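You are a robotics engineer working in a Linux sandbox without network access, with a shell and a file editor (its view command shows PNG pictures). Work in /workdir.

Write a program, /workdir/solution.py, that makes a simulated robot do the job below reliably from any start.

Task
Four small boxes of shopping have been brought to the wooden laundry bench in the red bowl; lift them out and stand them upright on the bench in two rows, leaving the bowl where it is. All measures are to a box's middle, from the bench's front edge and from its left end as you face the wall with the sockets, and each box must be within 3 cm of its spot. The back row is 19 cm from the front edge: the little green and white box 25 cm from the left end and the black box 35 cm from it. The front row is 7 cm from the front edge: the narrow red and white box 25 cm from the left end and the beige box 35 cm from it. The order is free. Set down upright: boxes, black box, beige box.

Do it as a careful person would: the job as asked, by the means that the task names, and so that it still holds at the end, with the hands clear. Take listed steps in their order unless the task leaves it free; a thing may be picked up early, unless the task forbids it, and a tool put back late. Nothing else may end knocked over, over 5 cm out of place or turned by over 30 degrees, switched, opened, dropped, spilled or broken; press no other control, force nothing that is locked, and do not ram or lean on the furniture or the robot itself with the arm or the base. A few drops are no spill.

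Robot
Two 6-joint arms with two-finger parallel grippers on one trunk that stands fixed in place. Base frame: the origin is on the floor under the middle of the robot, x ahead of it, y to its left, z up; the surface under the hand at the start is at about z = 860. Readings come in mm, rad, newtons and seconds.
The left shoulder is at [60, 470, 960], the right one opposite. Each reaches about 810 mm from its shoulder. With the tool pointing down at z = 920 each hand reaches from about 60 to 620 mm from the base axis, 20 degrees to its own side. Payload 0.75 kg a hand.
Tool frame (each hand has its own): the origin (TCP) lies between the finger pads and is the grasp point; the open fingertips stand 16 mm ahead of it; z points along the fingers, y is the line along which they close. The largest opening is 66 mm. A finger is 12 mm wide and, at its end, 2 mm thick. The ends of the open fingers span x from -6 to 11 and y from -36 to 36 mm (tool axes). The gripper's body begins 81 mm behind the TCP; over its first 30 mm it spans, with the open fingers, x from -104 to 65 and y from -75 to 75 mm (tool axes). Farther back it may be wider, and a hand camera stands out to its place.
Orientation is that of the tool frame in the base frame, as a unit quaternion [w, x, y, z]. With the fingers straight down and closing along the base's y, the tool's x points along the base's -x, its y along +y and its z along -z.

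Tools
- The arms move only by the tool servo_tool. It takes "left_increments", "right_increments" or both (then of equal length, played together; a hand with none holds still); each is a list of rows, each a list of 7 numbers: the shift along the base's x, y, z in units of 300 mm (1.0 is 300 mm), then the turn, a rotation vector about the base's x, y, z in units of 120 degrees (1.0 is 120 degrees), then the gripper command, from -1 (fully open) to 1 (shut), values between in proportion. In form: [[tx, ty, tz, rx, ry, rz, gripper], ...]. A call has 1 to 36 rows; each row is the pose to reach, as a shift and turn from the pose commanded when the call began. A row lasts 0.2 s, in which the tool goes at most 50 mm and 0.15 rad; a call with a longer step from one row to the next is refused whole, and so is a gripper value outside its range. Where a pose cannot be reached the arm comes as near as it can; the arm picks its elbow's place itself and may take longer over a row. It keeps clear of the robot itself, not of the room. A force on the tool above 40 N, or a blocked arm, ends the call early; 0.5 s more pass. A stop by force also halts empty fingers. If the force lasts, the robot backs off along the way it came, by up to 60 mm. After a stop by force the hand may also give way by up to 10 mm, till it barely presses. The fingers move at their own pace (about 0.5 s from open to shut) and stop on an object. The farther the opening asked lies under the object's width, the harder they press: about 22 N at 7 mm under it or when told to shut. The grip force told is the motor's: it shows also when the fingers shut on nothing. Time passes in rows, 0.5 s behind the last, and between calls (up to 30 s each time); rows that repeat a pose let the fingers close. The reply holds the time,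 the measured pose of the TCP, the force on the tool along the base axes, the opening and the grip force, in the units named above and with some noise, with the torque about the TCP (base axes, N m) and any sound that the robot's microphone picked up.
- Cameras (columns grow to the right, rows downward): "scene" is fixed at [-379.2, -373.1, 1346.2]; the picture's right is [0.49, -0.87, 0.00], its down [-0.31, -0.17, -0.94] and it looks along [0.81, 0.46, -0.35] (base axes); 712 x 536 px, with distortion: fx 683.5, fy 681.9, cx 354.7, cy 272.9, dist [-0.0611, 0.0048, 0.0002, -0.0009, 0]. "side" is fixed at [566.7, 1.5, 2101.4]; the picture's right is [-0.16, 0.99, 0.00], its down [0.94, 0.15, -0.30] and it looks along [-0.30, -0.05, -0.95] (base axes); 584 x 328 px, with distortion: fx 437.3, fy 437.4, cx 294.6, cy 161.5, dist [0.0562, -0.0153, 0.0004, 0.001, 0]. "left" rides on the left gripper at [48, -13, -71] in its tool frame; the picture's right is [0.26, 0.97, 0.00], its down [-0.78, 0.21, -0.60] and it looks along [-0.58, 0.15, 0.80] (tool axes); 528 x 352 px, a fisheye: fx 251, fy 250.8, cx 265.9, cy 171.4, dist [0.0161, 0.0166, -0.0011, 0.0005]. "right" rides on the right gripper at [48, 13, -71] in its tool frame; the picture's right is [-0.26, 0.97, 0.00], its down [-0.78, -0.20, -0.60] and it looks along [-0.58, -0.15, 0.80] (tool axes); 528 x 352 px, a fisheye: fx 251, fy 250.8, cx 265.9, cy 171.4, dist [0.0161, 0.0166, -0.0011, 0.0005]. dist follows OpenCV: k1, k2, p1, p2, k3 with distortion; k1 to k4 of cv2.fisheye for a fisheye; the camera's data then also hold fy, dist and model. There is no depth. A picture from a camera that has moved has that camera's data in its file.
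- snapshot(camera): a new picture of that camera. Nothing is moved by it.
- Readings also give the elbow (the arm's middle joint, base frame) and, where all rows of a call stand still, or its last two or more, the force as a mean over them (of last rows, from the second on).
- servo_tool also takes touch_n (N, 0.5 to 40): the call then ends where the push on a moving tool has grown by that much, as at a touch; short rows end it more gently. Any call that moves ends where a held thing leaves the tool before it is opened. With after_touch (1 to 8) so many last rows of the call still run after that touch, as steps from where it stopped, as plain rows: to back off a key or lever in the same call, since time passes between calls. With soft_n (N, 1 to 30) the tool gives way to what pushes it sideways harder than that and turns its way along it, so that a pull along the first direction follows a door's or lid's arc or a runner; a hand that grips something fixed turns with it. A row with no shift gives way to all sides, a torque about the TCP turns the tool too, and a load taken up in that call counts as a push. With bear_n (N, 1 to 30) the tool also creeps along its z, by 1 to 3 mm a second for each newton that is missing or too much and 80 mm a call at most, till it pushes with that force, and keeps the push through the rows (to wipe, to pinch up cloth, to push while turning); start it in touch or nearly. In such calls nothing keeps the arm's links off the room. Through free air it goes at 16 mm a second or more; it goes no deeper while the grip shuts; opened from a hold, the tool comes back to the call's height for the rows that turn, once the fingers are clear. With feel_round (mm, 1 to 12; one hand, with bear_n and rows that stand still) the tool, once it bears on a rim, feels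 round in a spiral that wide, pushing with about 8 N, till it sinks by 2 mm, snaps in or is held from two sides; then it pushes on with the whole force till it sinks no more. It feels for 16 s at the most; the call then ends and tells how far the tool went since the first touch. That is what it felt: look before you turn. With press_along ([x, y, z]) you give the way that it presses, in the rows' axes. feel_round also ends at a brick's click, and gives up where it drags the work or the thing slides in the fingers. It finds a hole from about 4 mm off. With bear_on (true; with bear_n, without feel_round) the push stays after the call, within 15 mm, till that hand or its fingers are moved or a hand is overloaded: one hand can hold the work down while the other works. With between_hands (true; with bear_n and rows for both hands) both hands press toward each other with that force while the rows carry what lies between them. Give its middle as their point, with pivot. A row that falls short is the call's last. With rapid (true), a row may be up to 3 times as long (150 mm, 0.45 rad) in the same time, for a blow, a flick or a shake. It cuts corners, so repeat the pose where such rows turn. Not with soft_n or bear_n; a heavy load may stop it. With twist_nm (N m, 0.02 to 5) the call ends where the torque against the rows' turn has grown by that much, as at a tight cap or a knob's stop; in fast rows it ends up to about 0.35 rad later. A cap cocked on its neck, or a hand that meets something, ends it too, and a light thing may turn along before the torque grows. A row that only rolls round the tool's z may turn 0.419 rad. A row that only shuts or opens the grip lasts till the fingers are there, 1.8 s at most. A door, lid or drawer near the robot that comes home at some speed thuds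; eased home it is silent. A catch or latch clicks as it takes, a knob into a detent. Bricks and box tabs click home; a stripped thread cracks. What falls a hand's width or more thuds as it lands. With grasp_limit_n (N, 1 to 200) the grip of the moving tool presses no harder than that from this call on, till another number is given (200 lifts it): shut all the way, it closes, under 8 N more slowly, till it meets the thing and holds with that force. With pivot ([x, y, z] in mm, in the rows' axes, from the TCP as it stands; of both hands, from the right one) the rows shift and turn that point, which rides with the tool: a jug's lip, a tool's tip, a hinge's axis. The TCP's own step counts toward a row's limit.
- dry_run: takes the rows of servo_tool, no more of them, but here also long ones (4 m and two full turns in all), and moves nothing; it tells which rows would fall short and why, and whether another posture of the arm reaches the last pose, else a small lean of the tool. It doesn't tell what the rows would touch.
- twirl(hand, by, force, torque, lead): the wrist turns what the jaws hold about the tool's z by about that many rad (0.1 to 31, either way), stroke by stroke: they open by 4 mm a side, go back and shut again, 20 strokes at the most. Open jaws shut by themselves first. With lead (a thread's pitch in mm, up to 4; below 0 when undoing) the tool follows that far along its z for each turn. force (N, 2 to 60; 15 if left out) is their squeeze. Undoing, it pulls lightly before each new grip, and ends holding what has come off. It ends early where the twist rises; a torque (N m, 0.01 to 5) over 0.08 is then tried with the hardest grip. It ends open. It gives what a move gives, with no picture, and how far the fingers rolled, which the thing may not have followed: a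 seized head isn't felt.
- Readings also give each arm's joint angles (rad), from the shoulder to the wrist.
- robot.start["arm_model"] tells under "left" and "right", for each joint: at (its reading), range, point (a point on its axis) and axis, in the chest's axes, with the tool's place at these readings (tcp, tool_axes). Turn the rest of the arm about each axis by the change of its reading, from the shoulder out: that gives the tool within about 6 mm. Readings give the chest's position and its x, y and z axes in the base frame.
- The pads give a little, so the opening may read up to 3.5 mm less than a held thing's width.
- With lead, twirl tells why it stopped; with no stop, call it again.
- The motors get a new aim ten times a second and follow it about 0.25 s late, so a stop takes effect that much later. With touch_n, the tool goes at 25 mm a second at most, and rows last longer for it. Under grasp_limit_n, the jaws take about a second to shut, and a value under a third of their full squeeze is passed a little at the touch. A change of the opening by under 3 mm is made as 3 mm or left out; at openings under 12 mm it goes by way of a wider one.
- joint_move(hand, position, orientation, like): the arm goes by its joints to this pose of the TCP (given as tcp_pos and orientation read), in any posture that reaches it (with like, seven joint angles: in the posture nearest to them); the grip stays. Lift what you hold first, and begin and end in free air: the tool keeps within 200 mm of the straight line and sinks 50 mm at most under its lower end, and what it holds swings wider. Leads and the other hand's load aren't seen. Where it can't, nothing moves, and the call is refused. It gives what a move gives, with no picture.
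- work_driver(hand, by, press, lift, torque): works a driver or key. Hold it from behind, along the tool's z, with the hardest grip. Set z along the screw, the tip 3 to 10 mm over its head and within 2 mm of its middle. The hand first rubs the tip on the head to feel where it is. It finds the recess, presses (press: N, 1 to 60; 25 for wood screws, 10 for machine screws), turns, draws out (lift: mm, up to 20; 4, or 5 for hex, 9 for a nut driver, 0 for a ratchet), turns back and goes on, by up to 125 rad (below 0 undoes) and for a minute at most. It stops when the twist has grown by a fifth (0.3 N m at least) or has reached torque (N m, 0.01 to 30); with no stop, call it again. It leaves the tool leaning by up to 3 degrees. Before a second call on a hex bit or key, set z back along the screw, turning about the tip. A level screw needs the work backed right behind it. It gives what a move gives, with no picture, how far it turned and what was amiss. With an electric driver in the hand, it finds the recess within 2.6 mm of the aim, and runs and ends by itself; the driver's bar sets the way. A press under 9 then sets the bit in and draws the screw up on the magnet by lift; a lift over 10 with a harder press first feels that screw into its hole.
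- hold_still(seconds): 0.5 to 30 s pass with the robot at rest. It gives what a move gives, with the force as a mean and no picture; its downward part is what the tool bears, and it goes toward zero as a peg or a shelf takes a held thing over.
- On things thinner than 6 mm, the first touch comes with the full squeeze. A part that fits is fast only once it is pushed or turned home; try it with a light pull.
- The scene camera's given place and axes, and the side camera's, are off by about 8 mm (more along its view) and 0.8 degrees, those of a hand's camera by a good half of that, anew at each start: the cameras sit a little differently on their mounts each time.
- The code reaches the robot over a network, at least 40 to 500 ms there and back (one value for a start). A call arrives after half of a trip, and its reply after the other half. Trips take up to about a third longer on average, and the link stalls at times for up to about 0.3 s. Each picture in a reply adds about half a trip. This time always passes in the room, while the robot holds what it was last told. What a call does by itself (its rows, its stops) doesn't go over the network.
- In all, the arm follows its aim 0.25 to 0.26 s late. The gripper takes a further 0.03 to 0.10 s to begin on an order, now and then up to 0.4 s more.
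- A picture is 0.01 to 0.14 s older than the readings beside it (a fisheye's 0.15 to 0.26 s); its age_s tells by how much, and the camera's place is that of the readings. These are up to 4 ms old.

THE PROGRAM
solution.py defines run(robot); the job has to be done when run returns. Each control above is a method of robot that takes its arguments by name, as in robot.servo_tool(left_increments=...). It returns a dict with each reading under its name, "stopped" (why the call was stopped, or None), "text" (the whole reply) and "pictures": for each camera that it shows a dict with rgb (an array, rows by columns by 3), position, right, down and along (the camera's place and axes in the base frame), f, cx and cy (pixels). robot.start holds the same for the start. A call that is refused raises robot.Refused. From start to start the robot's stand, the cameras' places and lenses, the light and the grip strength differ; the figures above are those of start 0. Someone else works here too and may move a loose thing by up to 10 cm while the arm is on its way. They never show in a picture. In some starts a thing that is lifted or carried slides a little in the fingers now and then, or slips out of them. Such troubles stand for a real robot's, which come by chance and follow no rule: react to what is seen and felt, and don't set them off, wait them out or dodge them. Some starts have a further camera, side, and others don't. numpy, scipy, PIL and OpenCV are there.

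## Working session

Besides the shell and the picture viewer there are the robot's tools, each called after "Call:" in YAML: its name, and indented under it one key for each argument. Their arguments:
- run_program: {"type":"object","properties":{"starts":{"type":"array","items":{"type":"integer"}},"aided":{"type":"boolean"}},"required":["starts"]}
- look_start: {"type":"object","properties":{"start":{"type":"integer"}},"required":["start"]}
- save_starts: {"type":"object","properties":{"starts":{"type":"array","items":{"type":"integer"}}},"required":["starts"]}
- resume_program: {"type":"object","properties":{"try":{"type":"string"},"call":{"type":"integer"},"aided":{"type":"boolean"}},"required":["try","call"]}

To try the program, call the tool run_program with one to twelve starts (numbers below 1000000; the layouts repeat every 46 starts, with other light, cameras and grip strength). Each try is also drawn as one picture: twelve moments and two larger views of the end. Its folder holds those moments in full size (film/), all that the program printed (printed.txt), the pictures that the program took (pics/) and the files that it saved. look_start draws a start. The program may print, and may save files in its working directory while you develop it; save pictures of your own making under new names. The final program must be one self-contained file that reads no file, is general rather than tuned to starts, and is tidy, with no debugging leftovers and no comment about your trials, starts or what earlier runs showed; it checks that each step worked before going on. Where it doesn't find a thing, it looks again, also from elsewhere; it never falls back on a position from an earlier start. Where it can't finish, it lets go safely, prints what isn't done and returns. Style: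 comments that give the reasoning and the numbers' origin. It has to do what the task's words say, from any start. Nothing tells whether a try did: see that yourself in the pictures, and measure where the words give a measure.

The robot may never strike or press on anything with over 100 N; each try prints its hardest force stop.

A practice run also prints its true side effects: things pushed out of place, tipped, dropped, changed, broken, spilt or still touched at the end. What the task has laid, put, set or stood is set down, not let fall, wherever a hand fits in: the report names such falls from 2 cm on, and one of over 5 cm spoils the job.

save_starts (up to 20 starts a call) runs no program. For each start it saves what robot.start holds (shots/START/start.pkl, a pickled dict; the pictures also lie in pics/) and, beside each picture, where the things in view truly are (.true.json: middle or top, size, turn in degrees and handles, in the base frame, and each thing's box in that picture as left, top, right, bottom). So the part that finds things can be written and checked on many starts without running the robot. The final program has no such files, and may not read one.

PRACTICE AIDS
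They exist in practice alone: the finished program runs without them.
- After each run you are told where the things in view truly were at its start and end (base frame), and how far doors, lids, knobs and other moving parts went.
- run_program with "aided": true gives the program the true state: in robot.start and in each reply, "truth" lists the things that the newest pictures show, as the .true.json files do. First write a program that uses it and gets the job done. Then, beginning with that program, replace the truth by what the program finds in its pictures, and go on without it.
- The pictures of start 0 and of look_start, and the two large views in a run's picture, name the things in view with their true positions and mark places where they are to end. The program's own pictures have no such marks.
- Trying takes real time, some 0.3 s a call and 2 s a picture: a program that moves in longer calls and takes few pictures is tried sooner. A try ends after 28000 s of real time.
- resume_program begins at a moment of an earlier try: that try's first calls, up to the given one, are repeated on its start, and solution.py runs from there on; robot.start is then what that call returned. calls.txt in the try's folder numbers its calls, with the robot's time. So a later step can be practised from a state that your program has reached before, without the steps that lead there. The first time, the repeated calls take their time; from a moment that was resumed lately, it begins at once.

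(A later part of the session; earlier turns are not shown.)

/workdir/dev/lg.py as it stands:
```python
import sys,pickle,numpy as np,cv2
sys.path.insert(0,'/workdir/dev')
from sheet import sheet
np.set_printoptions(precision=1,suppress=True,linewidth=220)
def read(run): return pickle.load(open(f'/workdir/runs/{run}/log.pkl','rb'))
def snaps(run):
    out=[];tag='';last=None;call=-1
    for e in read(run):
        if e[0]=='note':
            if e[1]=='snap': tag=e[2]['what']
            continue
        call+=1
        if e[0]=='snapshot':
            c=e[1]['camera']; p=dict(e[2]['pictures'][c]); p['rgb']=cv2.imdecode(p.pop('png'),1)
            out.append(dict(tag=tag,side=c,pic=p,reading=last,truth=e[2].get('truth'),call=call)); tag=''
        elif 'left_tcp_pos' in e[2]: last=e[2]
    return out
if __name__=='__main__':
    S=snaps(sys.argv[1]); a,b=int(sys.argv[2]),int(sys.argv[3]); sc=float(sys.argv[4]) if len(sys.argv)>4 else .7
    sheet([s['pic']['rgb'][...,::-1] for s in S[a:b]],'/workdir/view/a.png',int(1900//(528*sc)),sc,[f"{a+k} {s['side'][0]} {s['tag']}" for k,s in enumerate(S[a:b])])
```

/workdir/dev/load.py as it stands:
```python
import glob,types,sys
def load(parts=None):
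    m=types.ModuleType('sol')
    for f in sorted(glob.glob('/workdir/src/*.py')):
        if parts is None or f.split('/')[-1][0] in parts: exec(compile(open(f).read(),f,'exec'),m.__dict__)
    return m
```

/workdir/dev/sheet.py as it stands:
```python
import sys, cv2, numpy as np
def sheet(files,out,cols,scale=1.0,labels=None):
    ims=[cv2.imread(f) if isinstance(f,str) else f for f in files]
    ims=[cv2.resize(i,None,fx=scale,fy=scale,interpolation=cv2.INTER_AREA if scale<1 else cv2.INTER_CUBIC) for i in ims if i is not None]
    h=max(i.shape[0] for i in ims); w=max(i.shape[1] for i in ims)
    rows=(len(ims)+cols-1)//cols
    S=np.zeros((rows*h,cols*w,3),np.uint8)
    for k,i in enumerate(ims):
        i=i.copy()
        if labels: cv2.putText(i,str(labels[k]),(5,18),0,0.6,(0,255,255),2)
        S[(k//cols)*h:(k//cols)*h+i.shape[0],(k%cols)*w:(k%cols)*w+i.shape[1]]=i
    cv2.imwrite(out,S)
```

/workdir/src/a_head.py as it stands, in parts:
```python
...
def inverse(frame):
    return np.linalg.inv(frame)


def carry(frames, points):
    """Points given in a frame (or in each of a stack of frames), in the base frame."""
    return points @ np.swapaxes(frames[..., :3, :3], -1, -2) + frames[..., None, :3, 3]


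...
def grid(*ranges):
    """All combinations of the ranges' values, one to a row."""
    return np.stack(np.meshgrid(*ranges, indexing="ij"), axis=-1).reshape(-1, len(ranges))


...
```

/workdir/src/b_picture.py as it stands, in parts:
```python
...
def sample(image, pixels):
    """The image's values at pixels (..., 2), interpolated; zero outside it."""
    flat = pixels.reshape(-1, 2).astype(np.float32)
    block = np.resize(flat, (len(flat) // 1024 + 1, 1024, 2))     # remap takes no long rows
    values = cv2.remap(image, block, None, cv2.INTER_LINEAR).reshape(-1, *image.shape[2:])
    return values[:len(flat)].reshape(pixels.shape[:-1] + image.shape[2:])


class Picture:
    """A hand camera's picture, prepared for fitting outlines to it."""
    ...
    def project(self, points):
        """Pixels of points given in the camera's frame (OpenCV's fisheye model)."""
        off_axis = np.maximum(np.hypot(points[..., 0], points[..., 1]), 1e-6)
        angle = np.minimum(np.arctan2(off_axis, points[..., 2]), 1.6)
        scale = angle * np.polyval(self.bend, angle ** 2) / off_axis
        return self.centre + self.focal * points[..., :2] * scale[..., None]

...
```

Call:
run_program:
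  starts: [58,59,60,61,62,63]
  aided: true

```text
start 58: the program ran to its end; ended at 457 s after 173 calls; force stops 0; side effects: none; picture: runs/029_start58/film.png
truly, at the start (base frame, mm): laces box middle [315.0, -160.0, 924.0], turned -90.0 degrees; laundry bench top [441.0, -570.0, 860.0], turned -90.0 degrees; floss box middle [405.0, -160.0, 899.0], turned -90.0 degrees; black dye box middle [405.0, -250.0, 914.0], turned -90.0 degrees; plasters box middle [315.0, -250.0, 914.0], turned -90.0 degrees; washing up bowl middle [360.0, -250.0, 935.0], turned 0.0 degrees; comb middle [520.0, -30.0, 862.0], turned -90.0 degrees; rechargeable battery middle [565.0, -440.0, 885.0], turned -90.0 degrees; toothbrush middle [620.0, -243.0, 869.0], turned 180.0 degrees; folded glasses middle [570.0, 190.0, 881.0], turned -90.0 degrees; rechargeable battery middle [580.0, -480.0, 885.0], turned -90.0 degrees; wristwatch middle [620.0, 20.0, 865.0], turned -90.0 degrees; laundry bench left top drawer middle [399.0, 25.0, 659.0], slid to 0.0 (shut 0.0, open 390.0)
truly, at the end (base frame, mm): laces box middle [269.0, 77.0, 920.0], turned -90.0 degrees; laundry bench top [441.0, -570.0, 860.0], turned -90.0 degrees; floss box middle [392.0, 76.0, 895.0], turned 90.0 degrees; black dye box middle [390.0, -24.0, 910.0], turned -90.0 degrees; plasters box middle [271.0, -23.0, 910.0], turned -89.0 degrees; washing up bowl middle [360.0, -250.0, 935.0], turned 0.0 degrees; rechargeable battery middle [565.0, -440.0, 885.0], turned -90.0 degrees; rechargeable battery middle [580.0, -480.0, 885.0], turned -90.0 degrees; comb middle [520.0, -30.0, 862.0], turned -90.0 degrees; handkerchief middle [554.0, -615.0, 861.0], its own corners [[469.0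, -526.0, 862.0], [465.0, -689.0, 862.0], [629.0, -699.0, 861.0], [634.0, -534.0, 862.0]], 100% lying open; folded glasses middle [570.0, 190.0, 881.0], turned -90.0 degrees; toothbrush middle [620.0, -243.0, 869.0], turned 180.0 degrees; wristwatch middle [620.0, 20.0, 865.0], turned -90.0 degrees; electric toothbrush head middle [675.0, -675.0, 1065.0], turned to -0.0 degrees (shut 0.0, open 360.0)
truly, parts that move: laundry bench left top drawer slides from 0 (shut) to 390 (open) mm: 0 at the start, 0 to 0 on the way, 0 at the end; bathroom door handle turns from 0 (shut) to 40 (open) degrees: -0 at the start, -0 to -0 on the way, -0 at the end; door latch bolt slides from 0 (shut) to 9 (open) mm: -0 at the start, -0 to -0 on the way, -0 at the end; bathroom door turns from 0 (shut) to 100 (open) degrees: 92 at the start, 92 to 92 on the way, 92 at the end; ultraviolet steriliser start button slides from 0 (shut) to 3 (open) mm: -0 at the start, -0 to -0 on the way, -0 at the end; ultraviolet steriliser lid turns from 0 (shut) to 100 (open) degrees: -0 at the start, -0 to -0 on the way, -0 at the end; battery charger contact lid turns from 0 (shut) to 160 (open) degrees: -0 at the start, -0 to -0 on the way, -0 at the end; ultrasonic cleaner start button slides from 0 (shut) to 3 (open) mm: -0 at the start, -0 to -0 on the way, -0 at the end
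move black right [ 406. -249.] to [390. -23.]
   SHIFT red [ -7. -13.]
move red right [ 306. -175.] to [271.  76.]
Trying again: the red box is not where it was.
   SHIFT red [-22. -13.]
move red right [ 291. -175.] to [270.  77.]
Trying again: the red box is not where it was.
   SHIFT red [-47. -15.]
move red right [ 266. -177.] to [270.  76.]
Trying again: the red box is not where it was.
move red right [ 313. -162.] to [270.  75.]
move green right [ 402. -162.] to [245. -53.]
move green left [245. -53.] to [390.  76.]
move beige right [ 314. -251.] to [272. -23.]
All four boxes stand on their spots.

start 59: the program ran to its end; ended at 709 s after 266 calls; force stops 0; side effects: none; picture: runs/029_start59/film.png
truly, at the start (base frame, mm): laces box middle [315.0, -60.0, 924.0], turned -90.0 degrees; laundry bench top [441.0, -470.0, 860.0], turned -90.0 degrees; floss box middle [405.0, -60.0, 899.0], turned -90.0 degrees; black dye box middle [405.0, -150.0, 914.0], turned -90.0 degrees; plasters box middle [315.0, -150.0, 914.0], turned -90.0 degrees; washing up bowl middle [360.0, -150.0, 935.0], turned 0.0 degrees; comb middle [520.0, 70.0, 862.0], turned -90.0 degrees; folded glasses middle [570.0, 290.0, 881.0], turned -90.0 degrees; wristwatch middle [620.0, 120.0, 865.0], turned -90.0 degrees; toothbrush middle [620.0, -143.0, 869.0], turned 180.0 degrees; ultrasonic cleaner start button middle [712.0, 200.0, 915.0], slid to -0.0 (shut 0.0, open 3.0); sponge middle [643.0, 371.0, 876.0]; rechargeable battery middle [580.0, -300.0, 885.0], turned -90.0 degrees; rechargeable battery middle [565.0, -340.0, 885.0], turned -90.0 degrees
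truly, at the end (base frame, mm): laces box middle [275.0, 180.0, 920.0], turned 90.0 degrees; laundry bench top [441.0, -470.0, 860.0], turned -90.0 degrees; floss box middle [391.0, 178.0, 895.0], turned 91.0 degrees; black dye box middle [392.0, 78.0, 910.0], turned -90.0 degrees; plasters box middle [271.0, 79.0, 910.0], turned -90.0 degrees; washing up bowl middle [360.0, -150.0, 935.0], turned 0.0 degrees; comb middle [520.0, 70.0, 862.0], turned -90.0 degrees; rechargeable battery middle [565.0, -340.0, 885.0], turned -90.0 degrees; rechargeable battery middle [580.0, -380.0, 885.0], turned -90.0 degrees; handkerchief middle [554.0, -515.0, 861.0], its own corners [[469.0, -426.0, 862.0], [465.0, -589.0, 862.0], [629.0, -599.0, 861.0], [634.0, -434.0, 862.0]], 100% lying open; folded glasses middle [570.0, 290.0, 881.0], turned -90.0 degrees; rechargeable battery middle [580.0, -300.0, 885.0], turned -90.0 degrees; wristwatch middle [620.0, 120.0, 865.0], turned -90.0 degrees; electric toothbrush head middle [675.0, -575.0, 1065.0], turned to -0.0 degrees (shut 0.0, open 360.0); ultrasonic cleaner start button middle [712.0, 200.0, 915.0], slid to -0.0 (shut 0.0, open 3.0); electric toothbrush middle [685.0, -575.0, 965.0], turned -90.0 degrees
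truly, parts that move: ultrasonic cleaner start button slides from 0 (shut) to 3 (open) mm: -0 at the start, -0 to -0 on the way, -0 at the end; bathroom door handle turns from 0 (shut) to 40 (open) degrees: -0 at the start, -0 to -0 on the way, -0 at the end; bathroom door turns from 0 (shut) to 100 (open) degrees: 92 at the start, 92 to 92 on the way, 92 at the end; ultraviolet steriliser start button slides from 0 (shut) to 3 (open) mm: -0 at the start, -0 to -0 on the way, -0 at the end; battery charger contact lid turns from 0 (shut) to 160 (open) degrees: -0 at the start, -0 to -0 on the way, -0 at the end; laundry bench left top drawer slides from 0 (shut) to 390 (open) mm: 0 at the start, 0 to 0 on the way, 0 at the end; electric toothbrush head turns from 0 (shut) to 360 (open) degrees: -0 at the start, -0 to -0 on the way, -0 at the end; ultrasonic cleaner lid turns from 0 (shut) to 100 (open) degrees: -0 at the start, -0 to -0 on the way, -0 at the end
move black right [ 413. -155.] to [251.  91.]
   SHIFT bowl [-19.   0.]
move black left [253.  94.] to [401.  78.]
   SHIFT red [ 26. -11.]
move red right [329. -76.] to [253.  94.]
Trying again: the red box is not where it was.
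move red right [317. -60.] to [340. 168.]
   SHIFT red [32. 82.]
move red left [376. 251.] to [275. 179.]
Trying again: the red box is not where it was.
move red left [343. 169.] to [275. 178.]
move green right [408. -62.] to [249. 109.]
move green left [254. 107.] to [395. 178.]
move beige right [ 317. -151.] to [250.  94.]
move beige left [253.  93.] to [275.  79.]
All four boxes stand on their spots.

start 60: the program ran to its end; ended at 411 s after 183 calls; force stops 0; side effects: none; picture: runs/029_start60/film.png
truly, at the start (base frame, mm): laces box middle [315.0, -110.0, 924.0], turned -90.0 degrees; laundry bench top [441.0, -520.0, 860.0], turned -90.0 degrees; floss box middle [405.0, -110.0, 899.0], turned -90.0 degrees; black dye box middle [405.0, -200.0, 914.0], turned -90.0 degrees; plasters box middle [315.0, -200.0, 914.0], turned -90.0 degrees; washing up bowl middle [360.0, -200.0, 935.0], turned 0.0 degrees; mouth guard middle [529.0, -170.0, 865.0], turned -90.0 degrees; comb middle [520.0, 20.0, 862.0], turned -90.0 degrees; toothbrush middle [620.0, -193.0, 869.0], turned 180.0 degrees; rechargeable battery middle [580.0, -350.0, 885.0], turned -90.0 degrees; rechargeable battery middle [565.0, -390.0, 885.0], turned -90.0 degrees; folded glasses middle [570.0, 240.0, 881.0], turned -90.0 degrees; wristwatch middle [620.0, 70.0, 865.0], turned -90.0 degrees; rechargeable battery middle [580.0, -430.0, 885.0], turned -90.0 degrees; ultraviolet steriliser start button middle [707.0, -190.0, 900.0], slid to -0.0 (shut 0.0, open 3.0)
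truly, at the end (base frame, mm): laces box middle [272.0, 124.0, 920.0], turned -91.0 degrees; laundry bench top [441.0, -520.0, 860.0], turned -90.0 degrees; floss box middle [392.0, 127.0, 895.0], turned 90.0 degrees; black dye box middle [392.0, 30.0, 910.0], turned -90.0 degrees; plasters box middle [272.0, 28.0, 910.0], turned -90.0 degrees; washing up bowl middle [360.0, -200.0, 935.0], turned 0.0 degrees; rechargeable battery middle [565.0, -390.0, 885.0], turned -90.0 degrees; rechargeable battery middle [580.0, -430.0, 885.0], turned -90.0 degrees; comb middle [520.0, 20.0, 862.0], turned -90.0 degrees; rechargeable battery middle [580.0, -350.0, 885.0], turned -90.0 degrees; handkerchief middle [554.0, -565.0, 861.0], its own corners [[469.0, -476.0, 862.0], [465.0, -639.0, 862.0], [629.0, -649.0, 861.0], [634.0, -484.0, 862.0]], 100% lying open; folded glasses middle [570.0, 240.0, 881.0], turned -90.0 degrees; wristwatch middle [620.0, 70.0, 865.0], turned -90.0 degrees; mouth guard middle [529.0, -170.0, 865.0], turned -90.0 degrees; electric toothbrush head middle [675.0, -625.0, 1065.0], turned to -0.0 degrees (shut 0.0, open 360.0)
truly, parts that move: ultraviolet steriliser start button slides from 0 (shut) to 3 (open) mm: -0 at the start, -0 to -0 on the way, -0 at the end; electric toothbrush button slides from 0 (shut) to 3 (open) mm: -0 at the start, -0 to -0 on the way, -0 at the end; laundry bench left top drawer slides from 0 (shut) to 390 (open) mm: 0 at the start, 0 to 0 on the way, 0 at the end; bathroom door handle turns from 0 (shut) to 40 (open) degrees: -0 at the start, -0 to -0 on the way, -0 at the end; door latch bolt slides from 0 (shut) to 9 (open) mm: -0 at the start, -0 to -0 on the way, -0 at the end; bathroom door turns from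 0 (shut) to 100 (open) degrees: 92 at the start, 92 to 92 on the way, 92 at the end; ultrasonic cleaner start button slides from 0 (shut) to 3 (open) mm: -0 at the start, -0 to -0 on the way, -0 at the end; electric toothbrush head turns from 0 (shut) to 360 (open) degrees: -0 at the start, -0 to -0 on the way, -0 at the end
move black right [ 404. -192.] to [252.  56.]
move black left [252.  39.] to [389.  28.]
move red right [ 312. -108.] to [267. 131.]
move green right [ 403. -107.] to [241.   1.]
   SHIFT beige [-35. -18.]
move green left [244.   1.] to [388. 131.]
   SHIFT bowl [  1. -13.]
move beige right [ 280. -229.] to [268.  31.]
Trying again: the beige box is not where it was.
move beige right [ 314. -199.] to [268.  31.]
All four boxes stand on their spots.

start 61: the program ran to its end; ended at 461 s after 179 calls; force stops 0; side effects: none; picture: runs/029_start61/film.png
truly, at the start (base frame, mm): laces box middle [315.0, -160.0, 924.0], turned -90.0 degrees; laundry bench top [441.0, -570.0, 860.0], turned -90.0 degrees; floss box middle [405.0, -160.0, 899.0], turned -90.0 degrees; black dye box middle [405.0, -250.0, 914.0], turned -90.0 degrees; plasters box middle [315.0, -250.0, 914.0], turned -90.0 degrees; washing up bowl middle [360.0, -250.0, 935.0], turned 0.0 degrees; comb middle [520.0, -30.0, 862.0], turned -90.0 degrees; toothbrush middle [620.0, -242.0, 869.0], turned -180.0 degrees; rechargeable battery middle [580.0, -400.0, 885.0], turned -90.0 degrees; rechargeable battery middle [565.0, -440.0, 885.0], turned -90.0 degrees; folded glasses middle [570.0, 190.0, 881.0], turned -90.0 degrees; rechargeable battery middle [580.0, -480.0, 885.0], turned -90.0 degrees; wristwatch middle [620.0, 20.0, 865.0],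 turned -90.0 degrees; ultraviolet steriliser start button middle [707.0, -240.0, 900.0], slid to -0.0 (shut 0.0, open 3.0); laundry bench left top drawer middle [399.0, 25.0, 659.0], slid to 0.0 (shut 0.0, open 390.0)
truly, at the end (base frame, mm): laces box middle [270.0, 75.0, 920.0], turned -91.0 degrees; laundry bench top [441.0, -570.0, 860.0], turned -90.0 degrees; floss box middle [393.0, 78.0, 895.0], turned 90.0 degrees; black dye box middle [388.0, -25.0, 910.0], turned -91.0 degrees; plasters box middle [271.0, -21.0, 910.0], turned -90.0 degrees; washing up bowl middle [360.0, -250.0, 935.0], turned 0.0 degrees; rechargeable battery middle [565.0, -440.0, 885.0], turned -90.0 degrees; rechargeable battery middle [580.0, -400.0, 885.0], turned -90.0 degrees; rechargeable battery middle [580.0, -480.0, 885.0], turned -90.0 degrees; comb middle [520.0, -30.0, 862.0], turned -90.0 degrees; handkerchief middle [554.0, -615.0, 861.0], its own corners [[469.0, -526.0, 862.0], [465.0, -689.0, 862.0], [629.0, -699.0, 861.0], [634.0, -534.0, 862.0]], 100% lying open; folded glasses middle [570.0, 190.0, 881.0], turned -90.0 degrees; toothbrush middle [620.0, -242.0, 869.0], turned -180.0 degrees; wristwatch middle [620.0, 20.0, 865.0], turned -90.0 degrees
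truly, parts that move: ultraviolet steriliser start button slides from 0 (shut) to 3 (open) mm: -0 at the start, -0 to -0 on the way, -0 at the end; laundry bench left top drawer slides from 0 (shut) to 390 (open) mm: 0 at the start, 0 to 0 on the way, 0 at the end; bathroom door handle turns from 0 (shut) to 40 (open) degrees: -0 at the start, -0 to -0 on the way, -0 at the end; bathroom door turns from 0 (shut) to 100 (open) degrees: 92 at the start, 92 to 92 on the way, 92 at the end; battery charger contact lid turns from 0 (shut) to 160 (open) degrees: -0 at the start, -0 to -0 on the way, -0 at the end; ultrasonic cleaner start button slides from 0 (shut) to 3 (open) mm: -0 at the start, -0 to -0 on the way, -0 at the end; ultraviolet steriliser lid turns from 0 (shut) to 100 (open) degrees: -0 at the start, -0 to -0 on the way, -0 at the end; electric toothbrush head turns from 0 (shut) to 360 (open) degrees: -0 at the start, -0 to -0 on the way, -0 at the end
   SHIFT black [  6. -25.]
move black right [ 414. -271.] to [390. -24.]
Trying again: the black box is not where it was.
   SHIFT black [ -9. -29.]
move black right [ 397. -275.] to [379.  35.]
Trying again: the black box is not where it was.
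   SHIFT red [-28. -17.]
move black right [ 405. -247.] to [388. -24.]
Trying again: the red box is not where it was.
move black right [ 406. -248.] to [389. -25.]
move red right [ 316. -158.] to [269.  75.]
move green right [ 404. -159.] to [245. -54.]
move green left [244. -54.] to [390.  76.]
move beige right [ 314. -250.] to [270. -22.]
All four boxes stand on their spots.

start 62: the program ran to its end; ended at 658 s after 270 calls; force stops 0; side effects: none; picture: runs/029_start62/film.png
truly, at the start (base frame, mm): laces box middle [315.0, -60.0, 924.0], turned -90.0 degrees; floss box middle [405.0, -60.0, 899.0], turned -90.0 degrees; black dye box middle [405.0, -150.0, 914.0], turned -90.0 degrees; plasters box middle [315.0, -150.0, 914.0], turned -90.0 degrees; washing up bowl middle [360.0, -150.0, 935.0], turned 0.0 degrees; comb middle [520.0, 70.0, 862.0], turned -90.0 degrees; folded glasses middle [570.0, 290.0, 881.0], turned -90.0 degrees; wristwatch middle [620.0, 120.0, 865.0], turned -90.0 degrees; laundry bench left top drawer middle [399.0, 125.0, 659.0], slid to 0.0 (shut 0.0, open 390.0); ultrasonic cleaner start button middle [712.0, 200.0, 915.0], slid to -0.0 (shut 0.0, open 3.0); sponge middle [642.0, 371.0, 876.0]; toothbrush middle [620.0, -142.0, 869.0], turned -180.0 degrees
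truly, at the end (base frame, mm): laces box middle [272.0, 181.0, 920.0], turned 179.0 degrees; laundry bench top [441.0, -470.0, 860.0], turned -90.0 degrees; floss box middle [391.0, 178.0, 895.0], turned 90.0 degrees; black dye box middle [390.0, 79.0, 910.0], turned -91.0 degrees; plasters box middle [273.0, 81.0, 910.0], turned -90.0 degrees; washing up bowl middle [360.0, -150.0, 935.0], turned 0.0 degrees; comb middle [520.0, 70.0, 862.0], turned -90.0 degrees; rechargeable battery middle [565.0, -340.0, 885.0], turned -90.0 degrees; rechargeable battery middle [580.0, -380.0, 885.0], turned -90.0 degrees; handkerchief middle [554.0, -515.0, 861.0], its own corners [[469.0, -426.0, 862.0], [465.0, -589.0, 862.0], [629.0, -599.0, 861.0], [634.0, -434.0, 862.0]], 100% lying open; folded glasses middle [570.0, 290.0, 881.0], turned -90.0 degrees; rechargeable battery middle [580.0, -300.0, 885.0], turned -90.0 degrees; wristwatch middle [620.0, 120.0, 865.0], turned -90.0 degrees; electric toothbrush head middle [676.0, -575.0, 1065.0], turned to -0.0 degrees (shut 0.0, open 360.0); ultrasonic cleaner start button middle [712.0, 200.0, 915.0], slid to -0.0 (shut 0.0, open 3.0); electric toothbrush middle [685.0, -575.0, 965.0], turned -90.0 degrees
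truly, parts that move: laundry bench left top drawer slides from 0 (shut) to 390 (open) mm: 0 at the start, 0 to 0 on the way, 0 at the end; ultrasonic cleaner start button slides from 0 (shut) to 3 (open) mm: -0 at the start, -0 to -0 on the way, -0 at the end; bathroom door handle turns from 0 (shut) to 40 (open) degrees: -0 at the start, -0 to -0 on the way, -0 at the end; bathroom door turns from 0 (shut) to 100 (open) degrees: 92 at the start, 92 to 92 on the way, 92 at the end; ultraviolet steriliser start button slides from 0 (shut) to 3 (open) mm: -0 at the start, -0 to -0 on the way, -0 at the end; battery charger contact lid turns from 0 (shut) to 160 (open) degrees: -0 at the start, -0 to -0 on the way, -0 at the end; ultraviolet steriliser lid turns from 0 (shut) to 100 (open) degrees: -0 at the start, -0 to -0 on the way, -0 at the end; door latch bolt slides from 0 (shut) to 9 (open) mm: -0 at the start, -0 to -0 on the way, -0 at the end
move black right [ 409. -155.] to [245.  80.]
move black left [245.  80.] to [397.  79.]
move red right [318. -65.] to [250. 110.]
Trying again: a box slipped out of the right hand.
move red right [306. -65.] to [278. 108.]
   SHIFT red [-14.  34.]
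move red left [262. 141.] to [274. 178.]
Trying again: the red box is not where it was.
move red left [276. 107.] to [273. 178.]
   SHIFT green [ 16. -24.]
move green right [422. -86.] to [248.  64.]
Trying again: the green box is not where it was.
   SHIFT green [ -0. -39.]
move green right [ 405. -102.] to [247.  93.]
Trying again: the green box is not where it was.
move green right [406. -63.] to [247. 108.]
move green left [248. 108.] to [393. 177.]
move beige right [ 316. -153.] to [247.  93.]
move beige left [247.  93.] to [272.  78.]
All four boxes stand on their spots.

start 63: the program ran to its end; ended at 556 s after 226 calls; force stops 0; side effects: none; picture: runs/029_start63/film.png
truly, at the start (base frame, mm): laces box middle [315.0, -110.0, 924.0], turned -90.0 degrees; laundry bench top [441.0, -520.0, 860.0], turned -90.0 degrees; floss box middle [405.0, -110.0, 899.0], turned -90.0 degrees; black dye box middle [405.0, -200.0, 914.0], turned -90.0 degrees; plasters box middle [315.0, -200.0, 914.0], turned -90.0 degrees; washing up bowl middle [360.0, -200.0, 935.0], turned 0.0 degrees; comb middle [520.0, 20.0, 862.0], turned -90.0 degrees; toothbrush middle [620.0, -192.0, 869.0], turned -180.0 degrees; rechargeable battery middle [580.0, -350.0, 885.0], turned -90.0 degrees; folded glasses middle [570.0, 240.0, 881.0], turned -90.0 degrees; rechargeable battery middle [565.0, -390.0, 885.0], turned -90.0 degrees; wristwatch middle [620.0, 70.0, 865.0], turned -90.0 degrees; laundry bench left top drawer middle [399.0, 75.0, 659.0], slid to 0.0 (shut 0.0, open 390.0); rechargeable battery middle [580.0, -430.0, 885.0], turned -90.0 degrees; ultraviolet steriliser start button middle [707.0, -190.0, 900.0], slid to -0.0 (shut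 0.0, open 3.0)
truly, at the end (base frame, mm): laces box middle [271.0, 129.0, 920.0], turned -90.0 degrees; laundry bench top [441.0, -520.0, 860.0], turned -90.0 degrees; floss box middle [392.0, 129.0, 895.0], turned 91.0 degrees; black dye box middle [392.0, 28.0, 910.0], turned -90.0 degrees; plasters box middle [273.0, 29.0, 910.0], turned -90.0 degrees; washing up bowl middle [360.0, -200.0, 935.0], turned 0.0 degrees; rechargeable battery middle [565.0, -390.0, 885.0], turned -90.0 degrees; rechargeable battery middle [580.0, -430.0, 885.0], turned -90.0 degrees; comb middle [520.0, 20.0, 862.0], turned -90.0 degrees; rechargeable battery middle [580.0, -350.0, 885.0], turned -90.0 degrees; handkerchief middle [554.0, -565.0, 861.0], its own corners [[469.0, -476.0, 862.0], [465.0, -639.0, 862.0], [629.0, -649.0, 861.0], [634.0, -484.0, 862.0]], 100% lying open; folded glasses middle [570.0, 240.0, 881.0], turned -90.0 degrees; wristwatch middle [620.0, 70.0, 865.0], turned -90.0 degrees; electric toothbrush head middle [676.0, -625.0, 1065.0], turned to -0.0 degrees (shut 0.0, open 360.0); toothbrush middle [620.0, -192.0, 869.0], turned -180.0 degrees
truly, parts that move: laundry bench left top drawer slides from 0 (shut) to 390 (open) mm: 0 at the start, 0 to 0 on the way, 0 at the end; ultraviolet steriliser start button slides from 0 (shut) to 3 (open) mm: -0 at the start, -0 to -0 on the way, -0 at the end; electric toothbrush head turns from 0 (shut) to 360 (open) degrees: -0 at the start, -0 to -0 on the way, -0 at the end; bathroom door handle turns from 0 (shut) to 40 (open) degrees: -0 at the start, -0 to -0 on the way, -0 at the end; door latch bolt slides from 0 (shut) to 9 (open) mm: -0 at the start, -0 to -0 on the way, -0 at the end; bathroom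 door turns from 0 (shut) to 100 (open) degrees: 92 at the start, 92 to 92 on the way, 92 at the end; battery charger contact lid turns from 0 (shut) to 160 (open) degrees: -0 at the start, -0 to -0 on the way, -0 at the end; ultrasonic cleaner start button slides from 0 (shut) to 3 (open) mm: -0 at the start, -0 to -0 on the way, -0 at the end
   SHIFT black [33. 17.]
move black right [ 437. -180.] to [262.  15.]
Trying again: the black box is not where it was.
move black right [ 404. -198.] to [247.  59.]
move black left [248.  58.] to [391.  28.]
move red right [ 316. -112.] to [264.  59.]
   SHIFT red [13. 44.]
move red left [261.  87.] to [274. 128.]
Trying again: the red box is not where it was.
move red left [248.  42.] to [274. 128.]
   SHIFT bowl [-12.  19.]
move green right [394. -93.] to [263.  28.]
Trying again: the green box is not where it was.
move green right [ 406. -111.] to [263.  28.]
move green left [262.  29.] to [394. 127.]
move beige right [ 315. -201.] to [273.  28.]
All four boxes stand on their spots.
```

```bash
cd /workdir; export OMP_NUM_THREADS=1; python3 dev/show.py 029_start60 txrHh | cut -c1-150 | head -8;  python3 dev/show.py 029_start63 txrHh | cut -c1-150 | sed -n 8,18p; python3 dev/show.py 029_start59 txrHlL | cut -c1-170 | sed -n 15,36p; sed -n 105p src/f_belief.py
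```

```text
[18] t=43 black right room 16 [ 404. -192.  938.] y90 l5 -> [252.  56. 934.] y89 l5
  #12 hand w48.6 change [-0.1  0.2 16.7 -0.  -1.6  0.2] tilt 2 err [-1. 10. -1.] truetilt 2
  #13 hand w48.6 change [ 1.4 -0.2  2.5  0.1  1.4 -0.1] tilt 2 err [-6.  9. -0.] truetilt 3
[42] t=108 black left room 22 [252.  39. 923.] y-106 l15 -> [389.  28. 923.] y-91 l15
  #19 hand w48.6 change [-1.8  0.1 -1.4  0.  -0.4  0.2] tilt 3 err [-7.  2.  1.] truetilt 3
  #20 hand w48.6 change [ 1.5 -0.2  4.8  0.  -0.4  0.1] tilt 2 err [-6. -0.  1.] truetilt 2
[67] t=156 red right room 14 [ 312. -108.  953.] y90 l30 -> [267. 131. 949.] y89 l30
  #26 hand w49.0 change [-2.3 -0.4  0.   0.3  0.6 -0.3] tilt 2 err [-2.  6.  0.] truetilt 1
  #23 hand w48.5 change [-0.2  0.1 -0.9  0.2  0.   0.1] tilt 3 err [ 1. -0. -0.] truetilt 3
  #24 hand w48.5 change [-0.   0.2  0.   0.2  0.1  0.2] tilt 1 err [ 2. -1.  2.] truetilt 1
[76] t=201 red right room 22 [ 316. -112.  940.] y90 l10 -> [264.  59. 936.] y60 l10
  #30 hand w49.0 change [ 6.3  0.  39.  -0.  -1.9  0.1] tilt 2 err [-1.  0. -1.] truetilt 2
  #31 hand w49.0 change [ 0.7  0.1  6.  -0.  -0.4 -0.1] tilt 1 err [ 0.  0. -1.] truetilt 1
[101] t=281 red left room 22 [261.  87. 936.] y-16 l15 -> [274. 128. 936.] y-90 l15
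   ** [105] ('the red box is not where it was',)
      recover red true [246.0, 43.0, 920.0] tilt 0 high [120.] err [ 2. -1. -0.] up [0. 0. 1.] votes [0.0, 0.0, 0.68]
[112] t=311 red left room 22 [248.  42. 936.] y-121 l15 -> [274. 128. 936.] y-90 l15
  #41 hand w49.0 change [ 0.2  0.  -0.3 -0.1  0.   0.1] tilt 3 err [ 1. -2. -0.] truetilt 3
  #42 hand w49.0 change [-0.1  0.  -0.1  0.   0.2  0.2] tilt 3 err [ 3. -2.  1.] truetilt 3
  #14 r set_down<deliver: bench[209. 427.] black[10. -1.]  
[42] t=110 black left room 22 [253.  94. 923.] y-105 l15 -> [401.  78. 923.] y-90 l15
  #15 l check_way<reach_for: bowl[ 347. -152.] black[ 6. -2.]  
  #16 l check_way<reach_for: bowl[ 346. -152.] black[ 6. -2.]  
  #17 l check_way<reach_for: bowl[ 346. -152.] black[ 6. -2.]  
  #18 l reach_for<move: black[ 6. -2.]  
  #21 l set_down<deliver: bowl[ 346. -153.] black[ 6. -1.]  
[67] t=162 red right room 22 [329. -76. 966.] y84 l20 -> [253.  94. 962.] y60 l20
  #22 r check_way<reach_for: bench[207. 428.] ?bowl:26,q0.34,l0.9,d1 ?red:39,q0.07,l0.6,d1 ?green:36,q0.17,l0.3,d0 ['red', 'green']
   ** [71] ('the red box is not where it was',)
  #23 r survey<find_boxes: black[ 1. -2.] ?bowl:41,q0.41,l0.9,d1 ['red', 'green']
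  #24 r survey<find_boxes: bowl[ 349. -149.] ?beige:51,q0.33,l0.9,d1 ['red', 'green', 'beige']
  #25 r survey<find_boxes: bench[207. 430.] ?bowl:30,q0.42,l0.8,d0 ['red', 'green', 'beige']
      recover red true [315.0, -60.0, 924.0] tilt 0 high [120.] err [ 0. -1.  0.] up [ 0.  0. -1.] votes [0.64, 0.0, 0.0]
      recover green true [405.0, -60.0, 899.0] tilt 0 high [70.] NOT FOUND
      recover beige true [315.0, -150.0, 914.0] tilt 0 high [100.] NOT FOUND
  #26 r survey<find_boxes: bowl[ 349. -149.] black[ 1. -2.] red[ 0. -1.]  ['green', 'beige']
  #27 r survey<find_boxes: bench[207. 430.] ?red:33,q0.30,l0.9,d2 ['red', 'green', 'beige']
  #28 r survey<find_boxes: ?bowl:29,q0.40,l0.8,d1 ['red', 'green', 'beige']
      recover red true [315.0, -60.0, 924.0] tilt 0 high [120.] err [ 5. -0.  0.] up [ 0.  0. -1.] votes [0.0, 0.85, 0.0]
      recover green true [405.0, -60.0, 899.0] tilt 0 high [70.] err [ 6. -1.  0.] up [0. 0. 1.] votes [-0.29, 0.16, 0.66]
      recover beige true [315.0, -150.0, 914.0] tilt 0 high [100.] NOT FOUND
    likeness = [view.picture.likeness(carry(view.to_camera @ guesses, patch), colours) for view in views]
```

```bash
cd /workdir; export OMP_NUM_THREADS=1; python3 dev/show.py 029_start59 txrHL | cut -c1-170 | sed -n 14,40p; python3 dev/show.py 029_start59 p 23-31 1.1
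```

```text
  #27 r survey<find_boxes: bench[207. 430.] ?red:33,q0.30,l0.9,d2 ['red', 'green', 'beige']
  #28 r survey<find_boxes: ?bowl:29,q0.40,l0.8,d1 ['red', 'green', 'beige']
      recover red true [315.0, -60.0, 924.0] tilt 0 high [120.] err [ 5. -0.  0.] up [ 0.  0. -1.] votes [0.0, 0.85, 0.0]
      recover green true [405.0, -60.0, 899.0] tilt 0 high [70.] err [ 6. -1.  0.] up [0. 0. 1.] votes [-0.29, 0.16, 0.66]
      recover beige true [315.0, -150.0, 914.0] tilt 0 high [100.] NOT FOUND
  #29 r survey<find_boxes: bowl[ 349. -148.] red[ 1. -1.]  ['beige']
  #30 r survey<find_boxes: bowl[ 350. -149.] red[ 1. -0.] green[-1. -1.]  ['beige']
  #31 r survey<find_boxes: bench[207. 429.] red[ 2. -0.] green[ 0. -1.] ?bowl:36,q0.45,l0.9,d1 ['beige']
      recover beige true [315.0, -150.0, 914.0] tilt 0 high [100.] err [0. 0. 0.] up [0. 0. 1.] votes [0.75, 0.0, 0.02]
[90] t=279 red right room 6 [317. -60. 966.] y90 l40 -> [304. 148. 885.] y-150 l-50
  #36 hand w49.0 change [-1.1 -0.1 -0.9 -0.3 -0.5  0.1] tilt 65 err [-2. -2. -4.] truetilt 65
  #37 hand w49.0 change [ 0.2  0.   0.3 -0.2 -0.3  0.1] tilt 88 err [-0. -3. -3.] truetilt 88
  #39 l survey<find_boxes: bench[207. 429.] black[ 2. -2.]  ['red']
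  #40 l survey<find_boxes: bench[207. 429.] black[ 2. -2.]  ['red']
  #41 l survey<find_boxes: bowl[ 351. -149.] black[ 2. -2.]  ['red']
      recover red true [340.0, 171.0, 885.0] tilt 90 high [50.] err [ 4. -1.  0.] up [-1.  0. -0.] votes [0.26, 0.19, 1.21]
[122] t=380 red left room 22 [355. 240. 889.] y-152 l-30 -> [271. 178. 944.] y-0 l60
  #42 l check_way<reach_for: bench[207. 429.] ?red:46,q0.17,l0.1,d1 ['red']
   ** [124] ('the red box is not where it was',)
  #43 l survey<find_boxes: bench[207. 429.] black[ 2. -2.]  ['red']
  #44 l survey<find_boxes: bench[208. 429.]  ['red']
  #45 l survey<find_boxes: bowl[ 351. -149.] black[ 2. -3.]  ['red']
      recover red true [340.0, 171.0, 885.0] tilt 90 high [50.] err [ 3. -2.  0.] up [0. 1. 0.] votes [0.0, 0.52, 0.0]
[131] t=408 red left room 22 [322. 158. 889.] y28 l40 -> [275. 182. 944.] y90 l-50
  #50 hand w49.0 change [ 0.   0.1 -1.2  0.2  0.5  0. ] tilt 90 err [ 3. -2. -0.] truetilt 91
  #53 l survey<find_boxes: bench[208. 429.] black[ 3. -3.]  ['red']
  #54 l survey<find_boxes: bench[208. 429.] black[ 3. -3.]  ['red']
```

View /workdir/view/a.png

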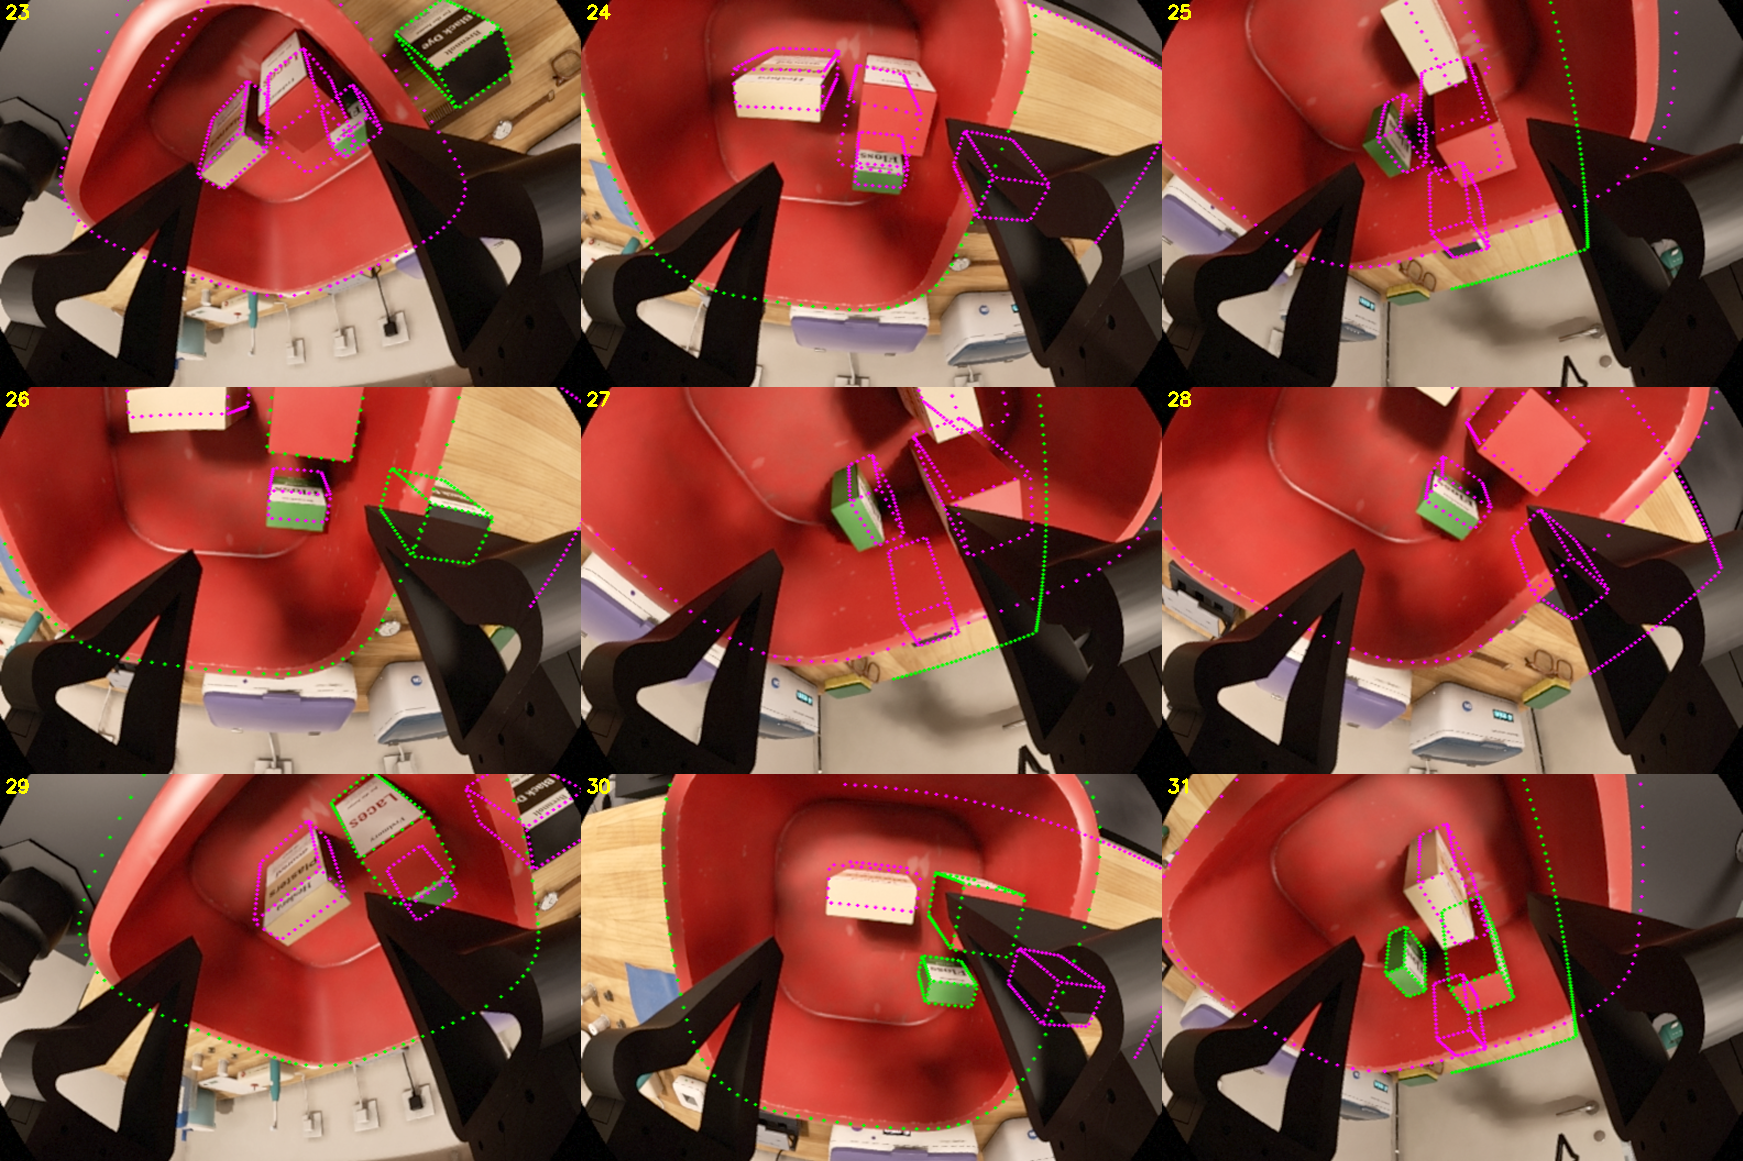

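```bash
cd /workdir; export OMP_NUM_THREADS=1; cat dev/load.py dev/lg.py | head -40; cat > dev/labels.py <<'E'
import sys,glob,pickle
sys.path.insert(0,'/workdir/dev')
from load import *
from lg import *
S=load('abcdef')
out=[]
for run in sorted(glob.glob('runs/028_*'))+sorted(glob.glob('runs/029_*')):
    if run.endswith('start59'): continue
    L=read(run.split('/')[1])
    for i,e in enumerate(L[:-1]):
        n=L[i+1]
        if e[0]=='snapshot' and n[0]=='note' and n[1]=='look' and 'red' in n[2]['seen']:
            k=n[2]; f=k['frames']['red']
            if f[2,2]<.9: continue
            p=dict(list(e[2]['pictures'].values())[0])
            out.append((run[-3:],k['where'],p,k['frames'],k['camera'],k['mount'],e[2].get(k['side']+'_width')))
print(len(out)); pickle.dump(out,open('/tmp/redviews.pkl','wb'))
# rectified faces
tiles=[]
for run,where,p,frames,cam,mount,w in out[::3]:
    p=dict(p); p['rgb']=cv2.imdecode(p['png'],1); P=S.Picture(p); f=frames['red']; size=np.array([50,50,120.])
    for x,y in((1,0),(-1,0),(0,1),(0,-1)):
        h,a=S.grid(np.linspace(.6,-.6,96),np.linspace(-.6,.6,40)).T
        pts=S.carry(f,np.c_[x/2-y*a,y/2+x*a,h]*size); sight=cam[:3,3]-pts.mean(0); c=sight@f[:3,:2]@[x,y]/np.linalg.norm(sight)
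        if c>.25:
            t=S.sample(p['rgb'],P.project(S.carry(S.inverse(cam),pts))).reshape(96,40,3)
            if t[20:70,10:30,1].mean()>60: tiles.append(t[...,::-1])
print(len(tiles)); tiles=tiles[:120]; tiles+=[tiles[0]*0]*(-len(tiles)%30)
im=np.vstack([np.hstack(tiles[i:i+30]) for i in range(0,len(tiles),30)]); cv2.imwrite('view/a.png',cv2.resize(im,None,fx=1.5,fy=1.5))
E
python3 dev/labels.py
```

```text
import glob,types,sys
def load(parts=None):
    m=types.ModuleType('sol')
    for f in sorted(glob.glob('/workdir/src/*.py')):
        if parts is None or f.split('/')[-1][0] in parts: exec(compile(open(f).read(),f,'exec'),m.__dict__)
    return m
import sys,pickle,numpy as np,cv2
sys.path.insert(0,'/workdir/dev')
from sheet import sheet
np.set_printoptions(precision=1,suppress=True,linewidth=220)
def read(run): return pickle.load(open(f'/workdir/runs/{run}/log.pkl','rb'))
def snaps(run):
    out=[];tag='';last=None;call=-1
    for e in read(run):
        if e[0]=='note':
            if e[1]=='snap': tag=e[2]['what']
            continue
        call+=1
        if e[0]=='snapshot':
            c=e[1]['camera']; p=dict(e[2]['pictures'][c]); p['rgb']=cv2.imdecode(p.pop('png'),1)
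            out.append(dict(tag=tag,side=c,pic=p,reading=last,truth=e[2].get('truth'),call=call)); tag=''
        elif 'left_tcp_pos' in e[2]: last=e[2]
    return out
if __name__=='__main__':
    S=snaps(sys.argv[1]); a,b=int(sys.argv[2]),int(sys.argv[3]); sc=float(sys.argv[4]) if len(sys.argv)>4 else .7
    sheet([s['pic']['rgb'][...,::-1] for s in S[a:b]],'/workdir/view/a.png',int(1900//(528*sc)),sc,[f"{a+k} {s['side'][0]} {s['tag']}" for k,s in enumerate(S[a:b])])
411
44
```

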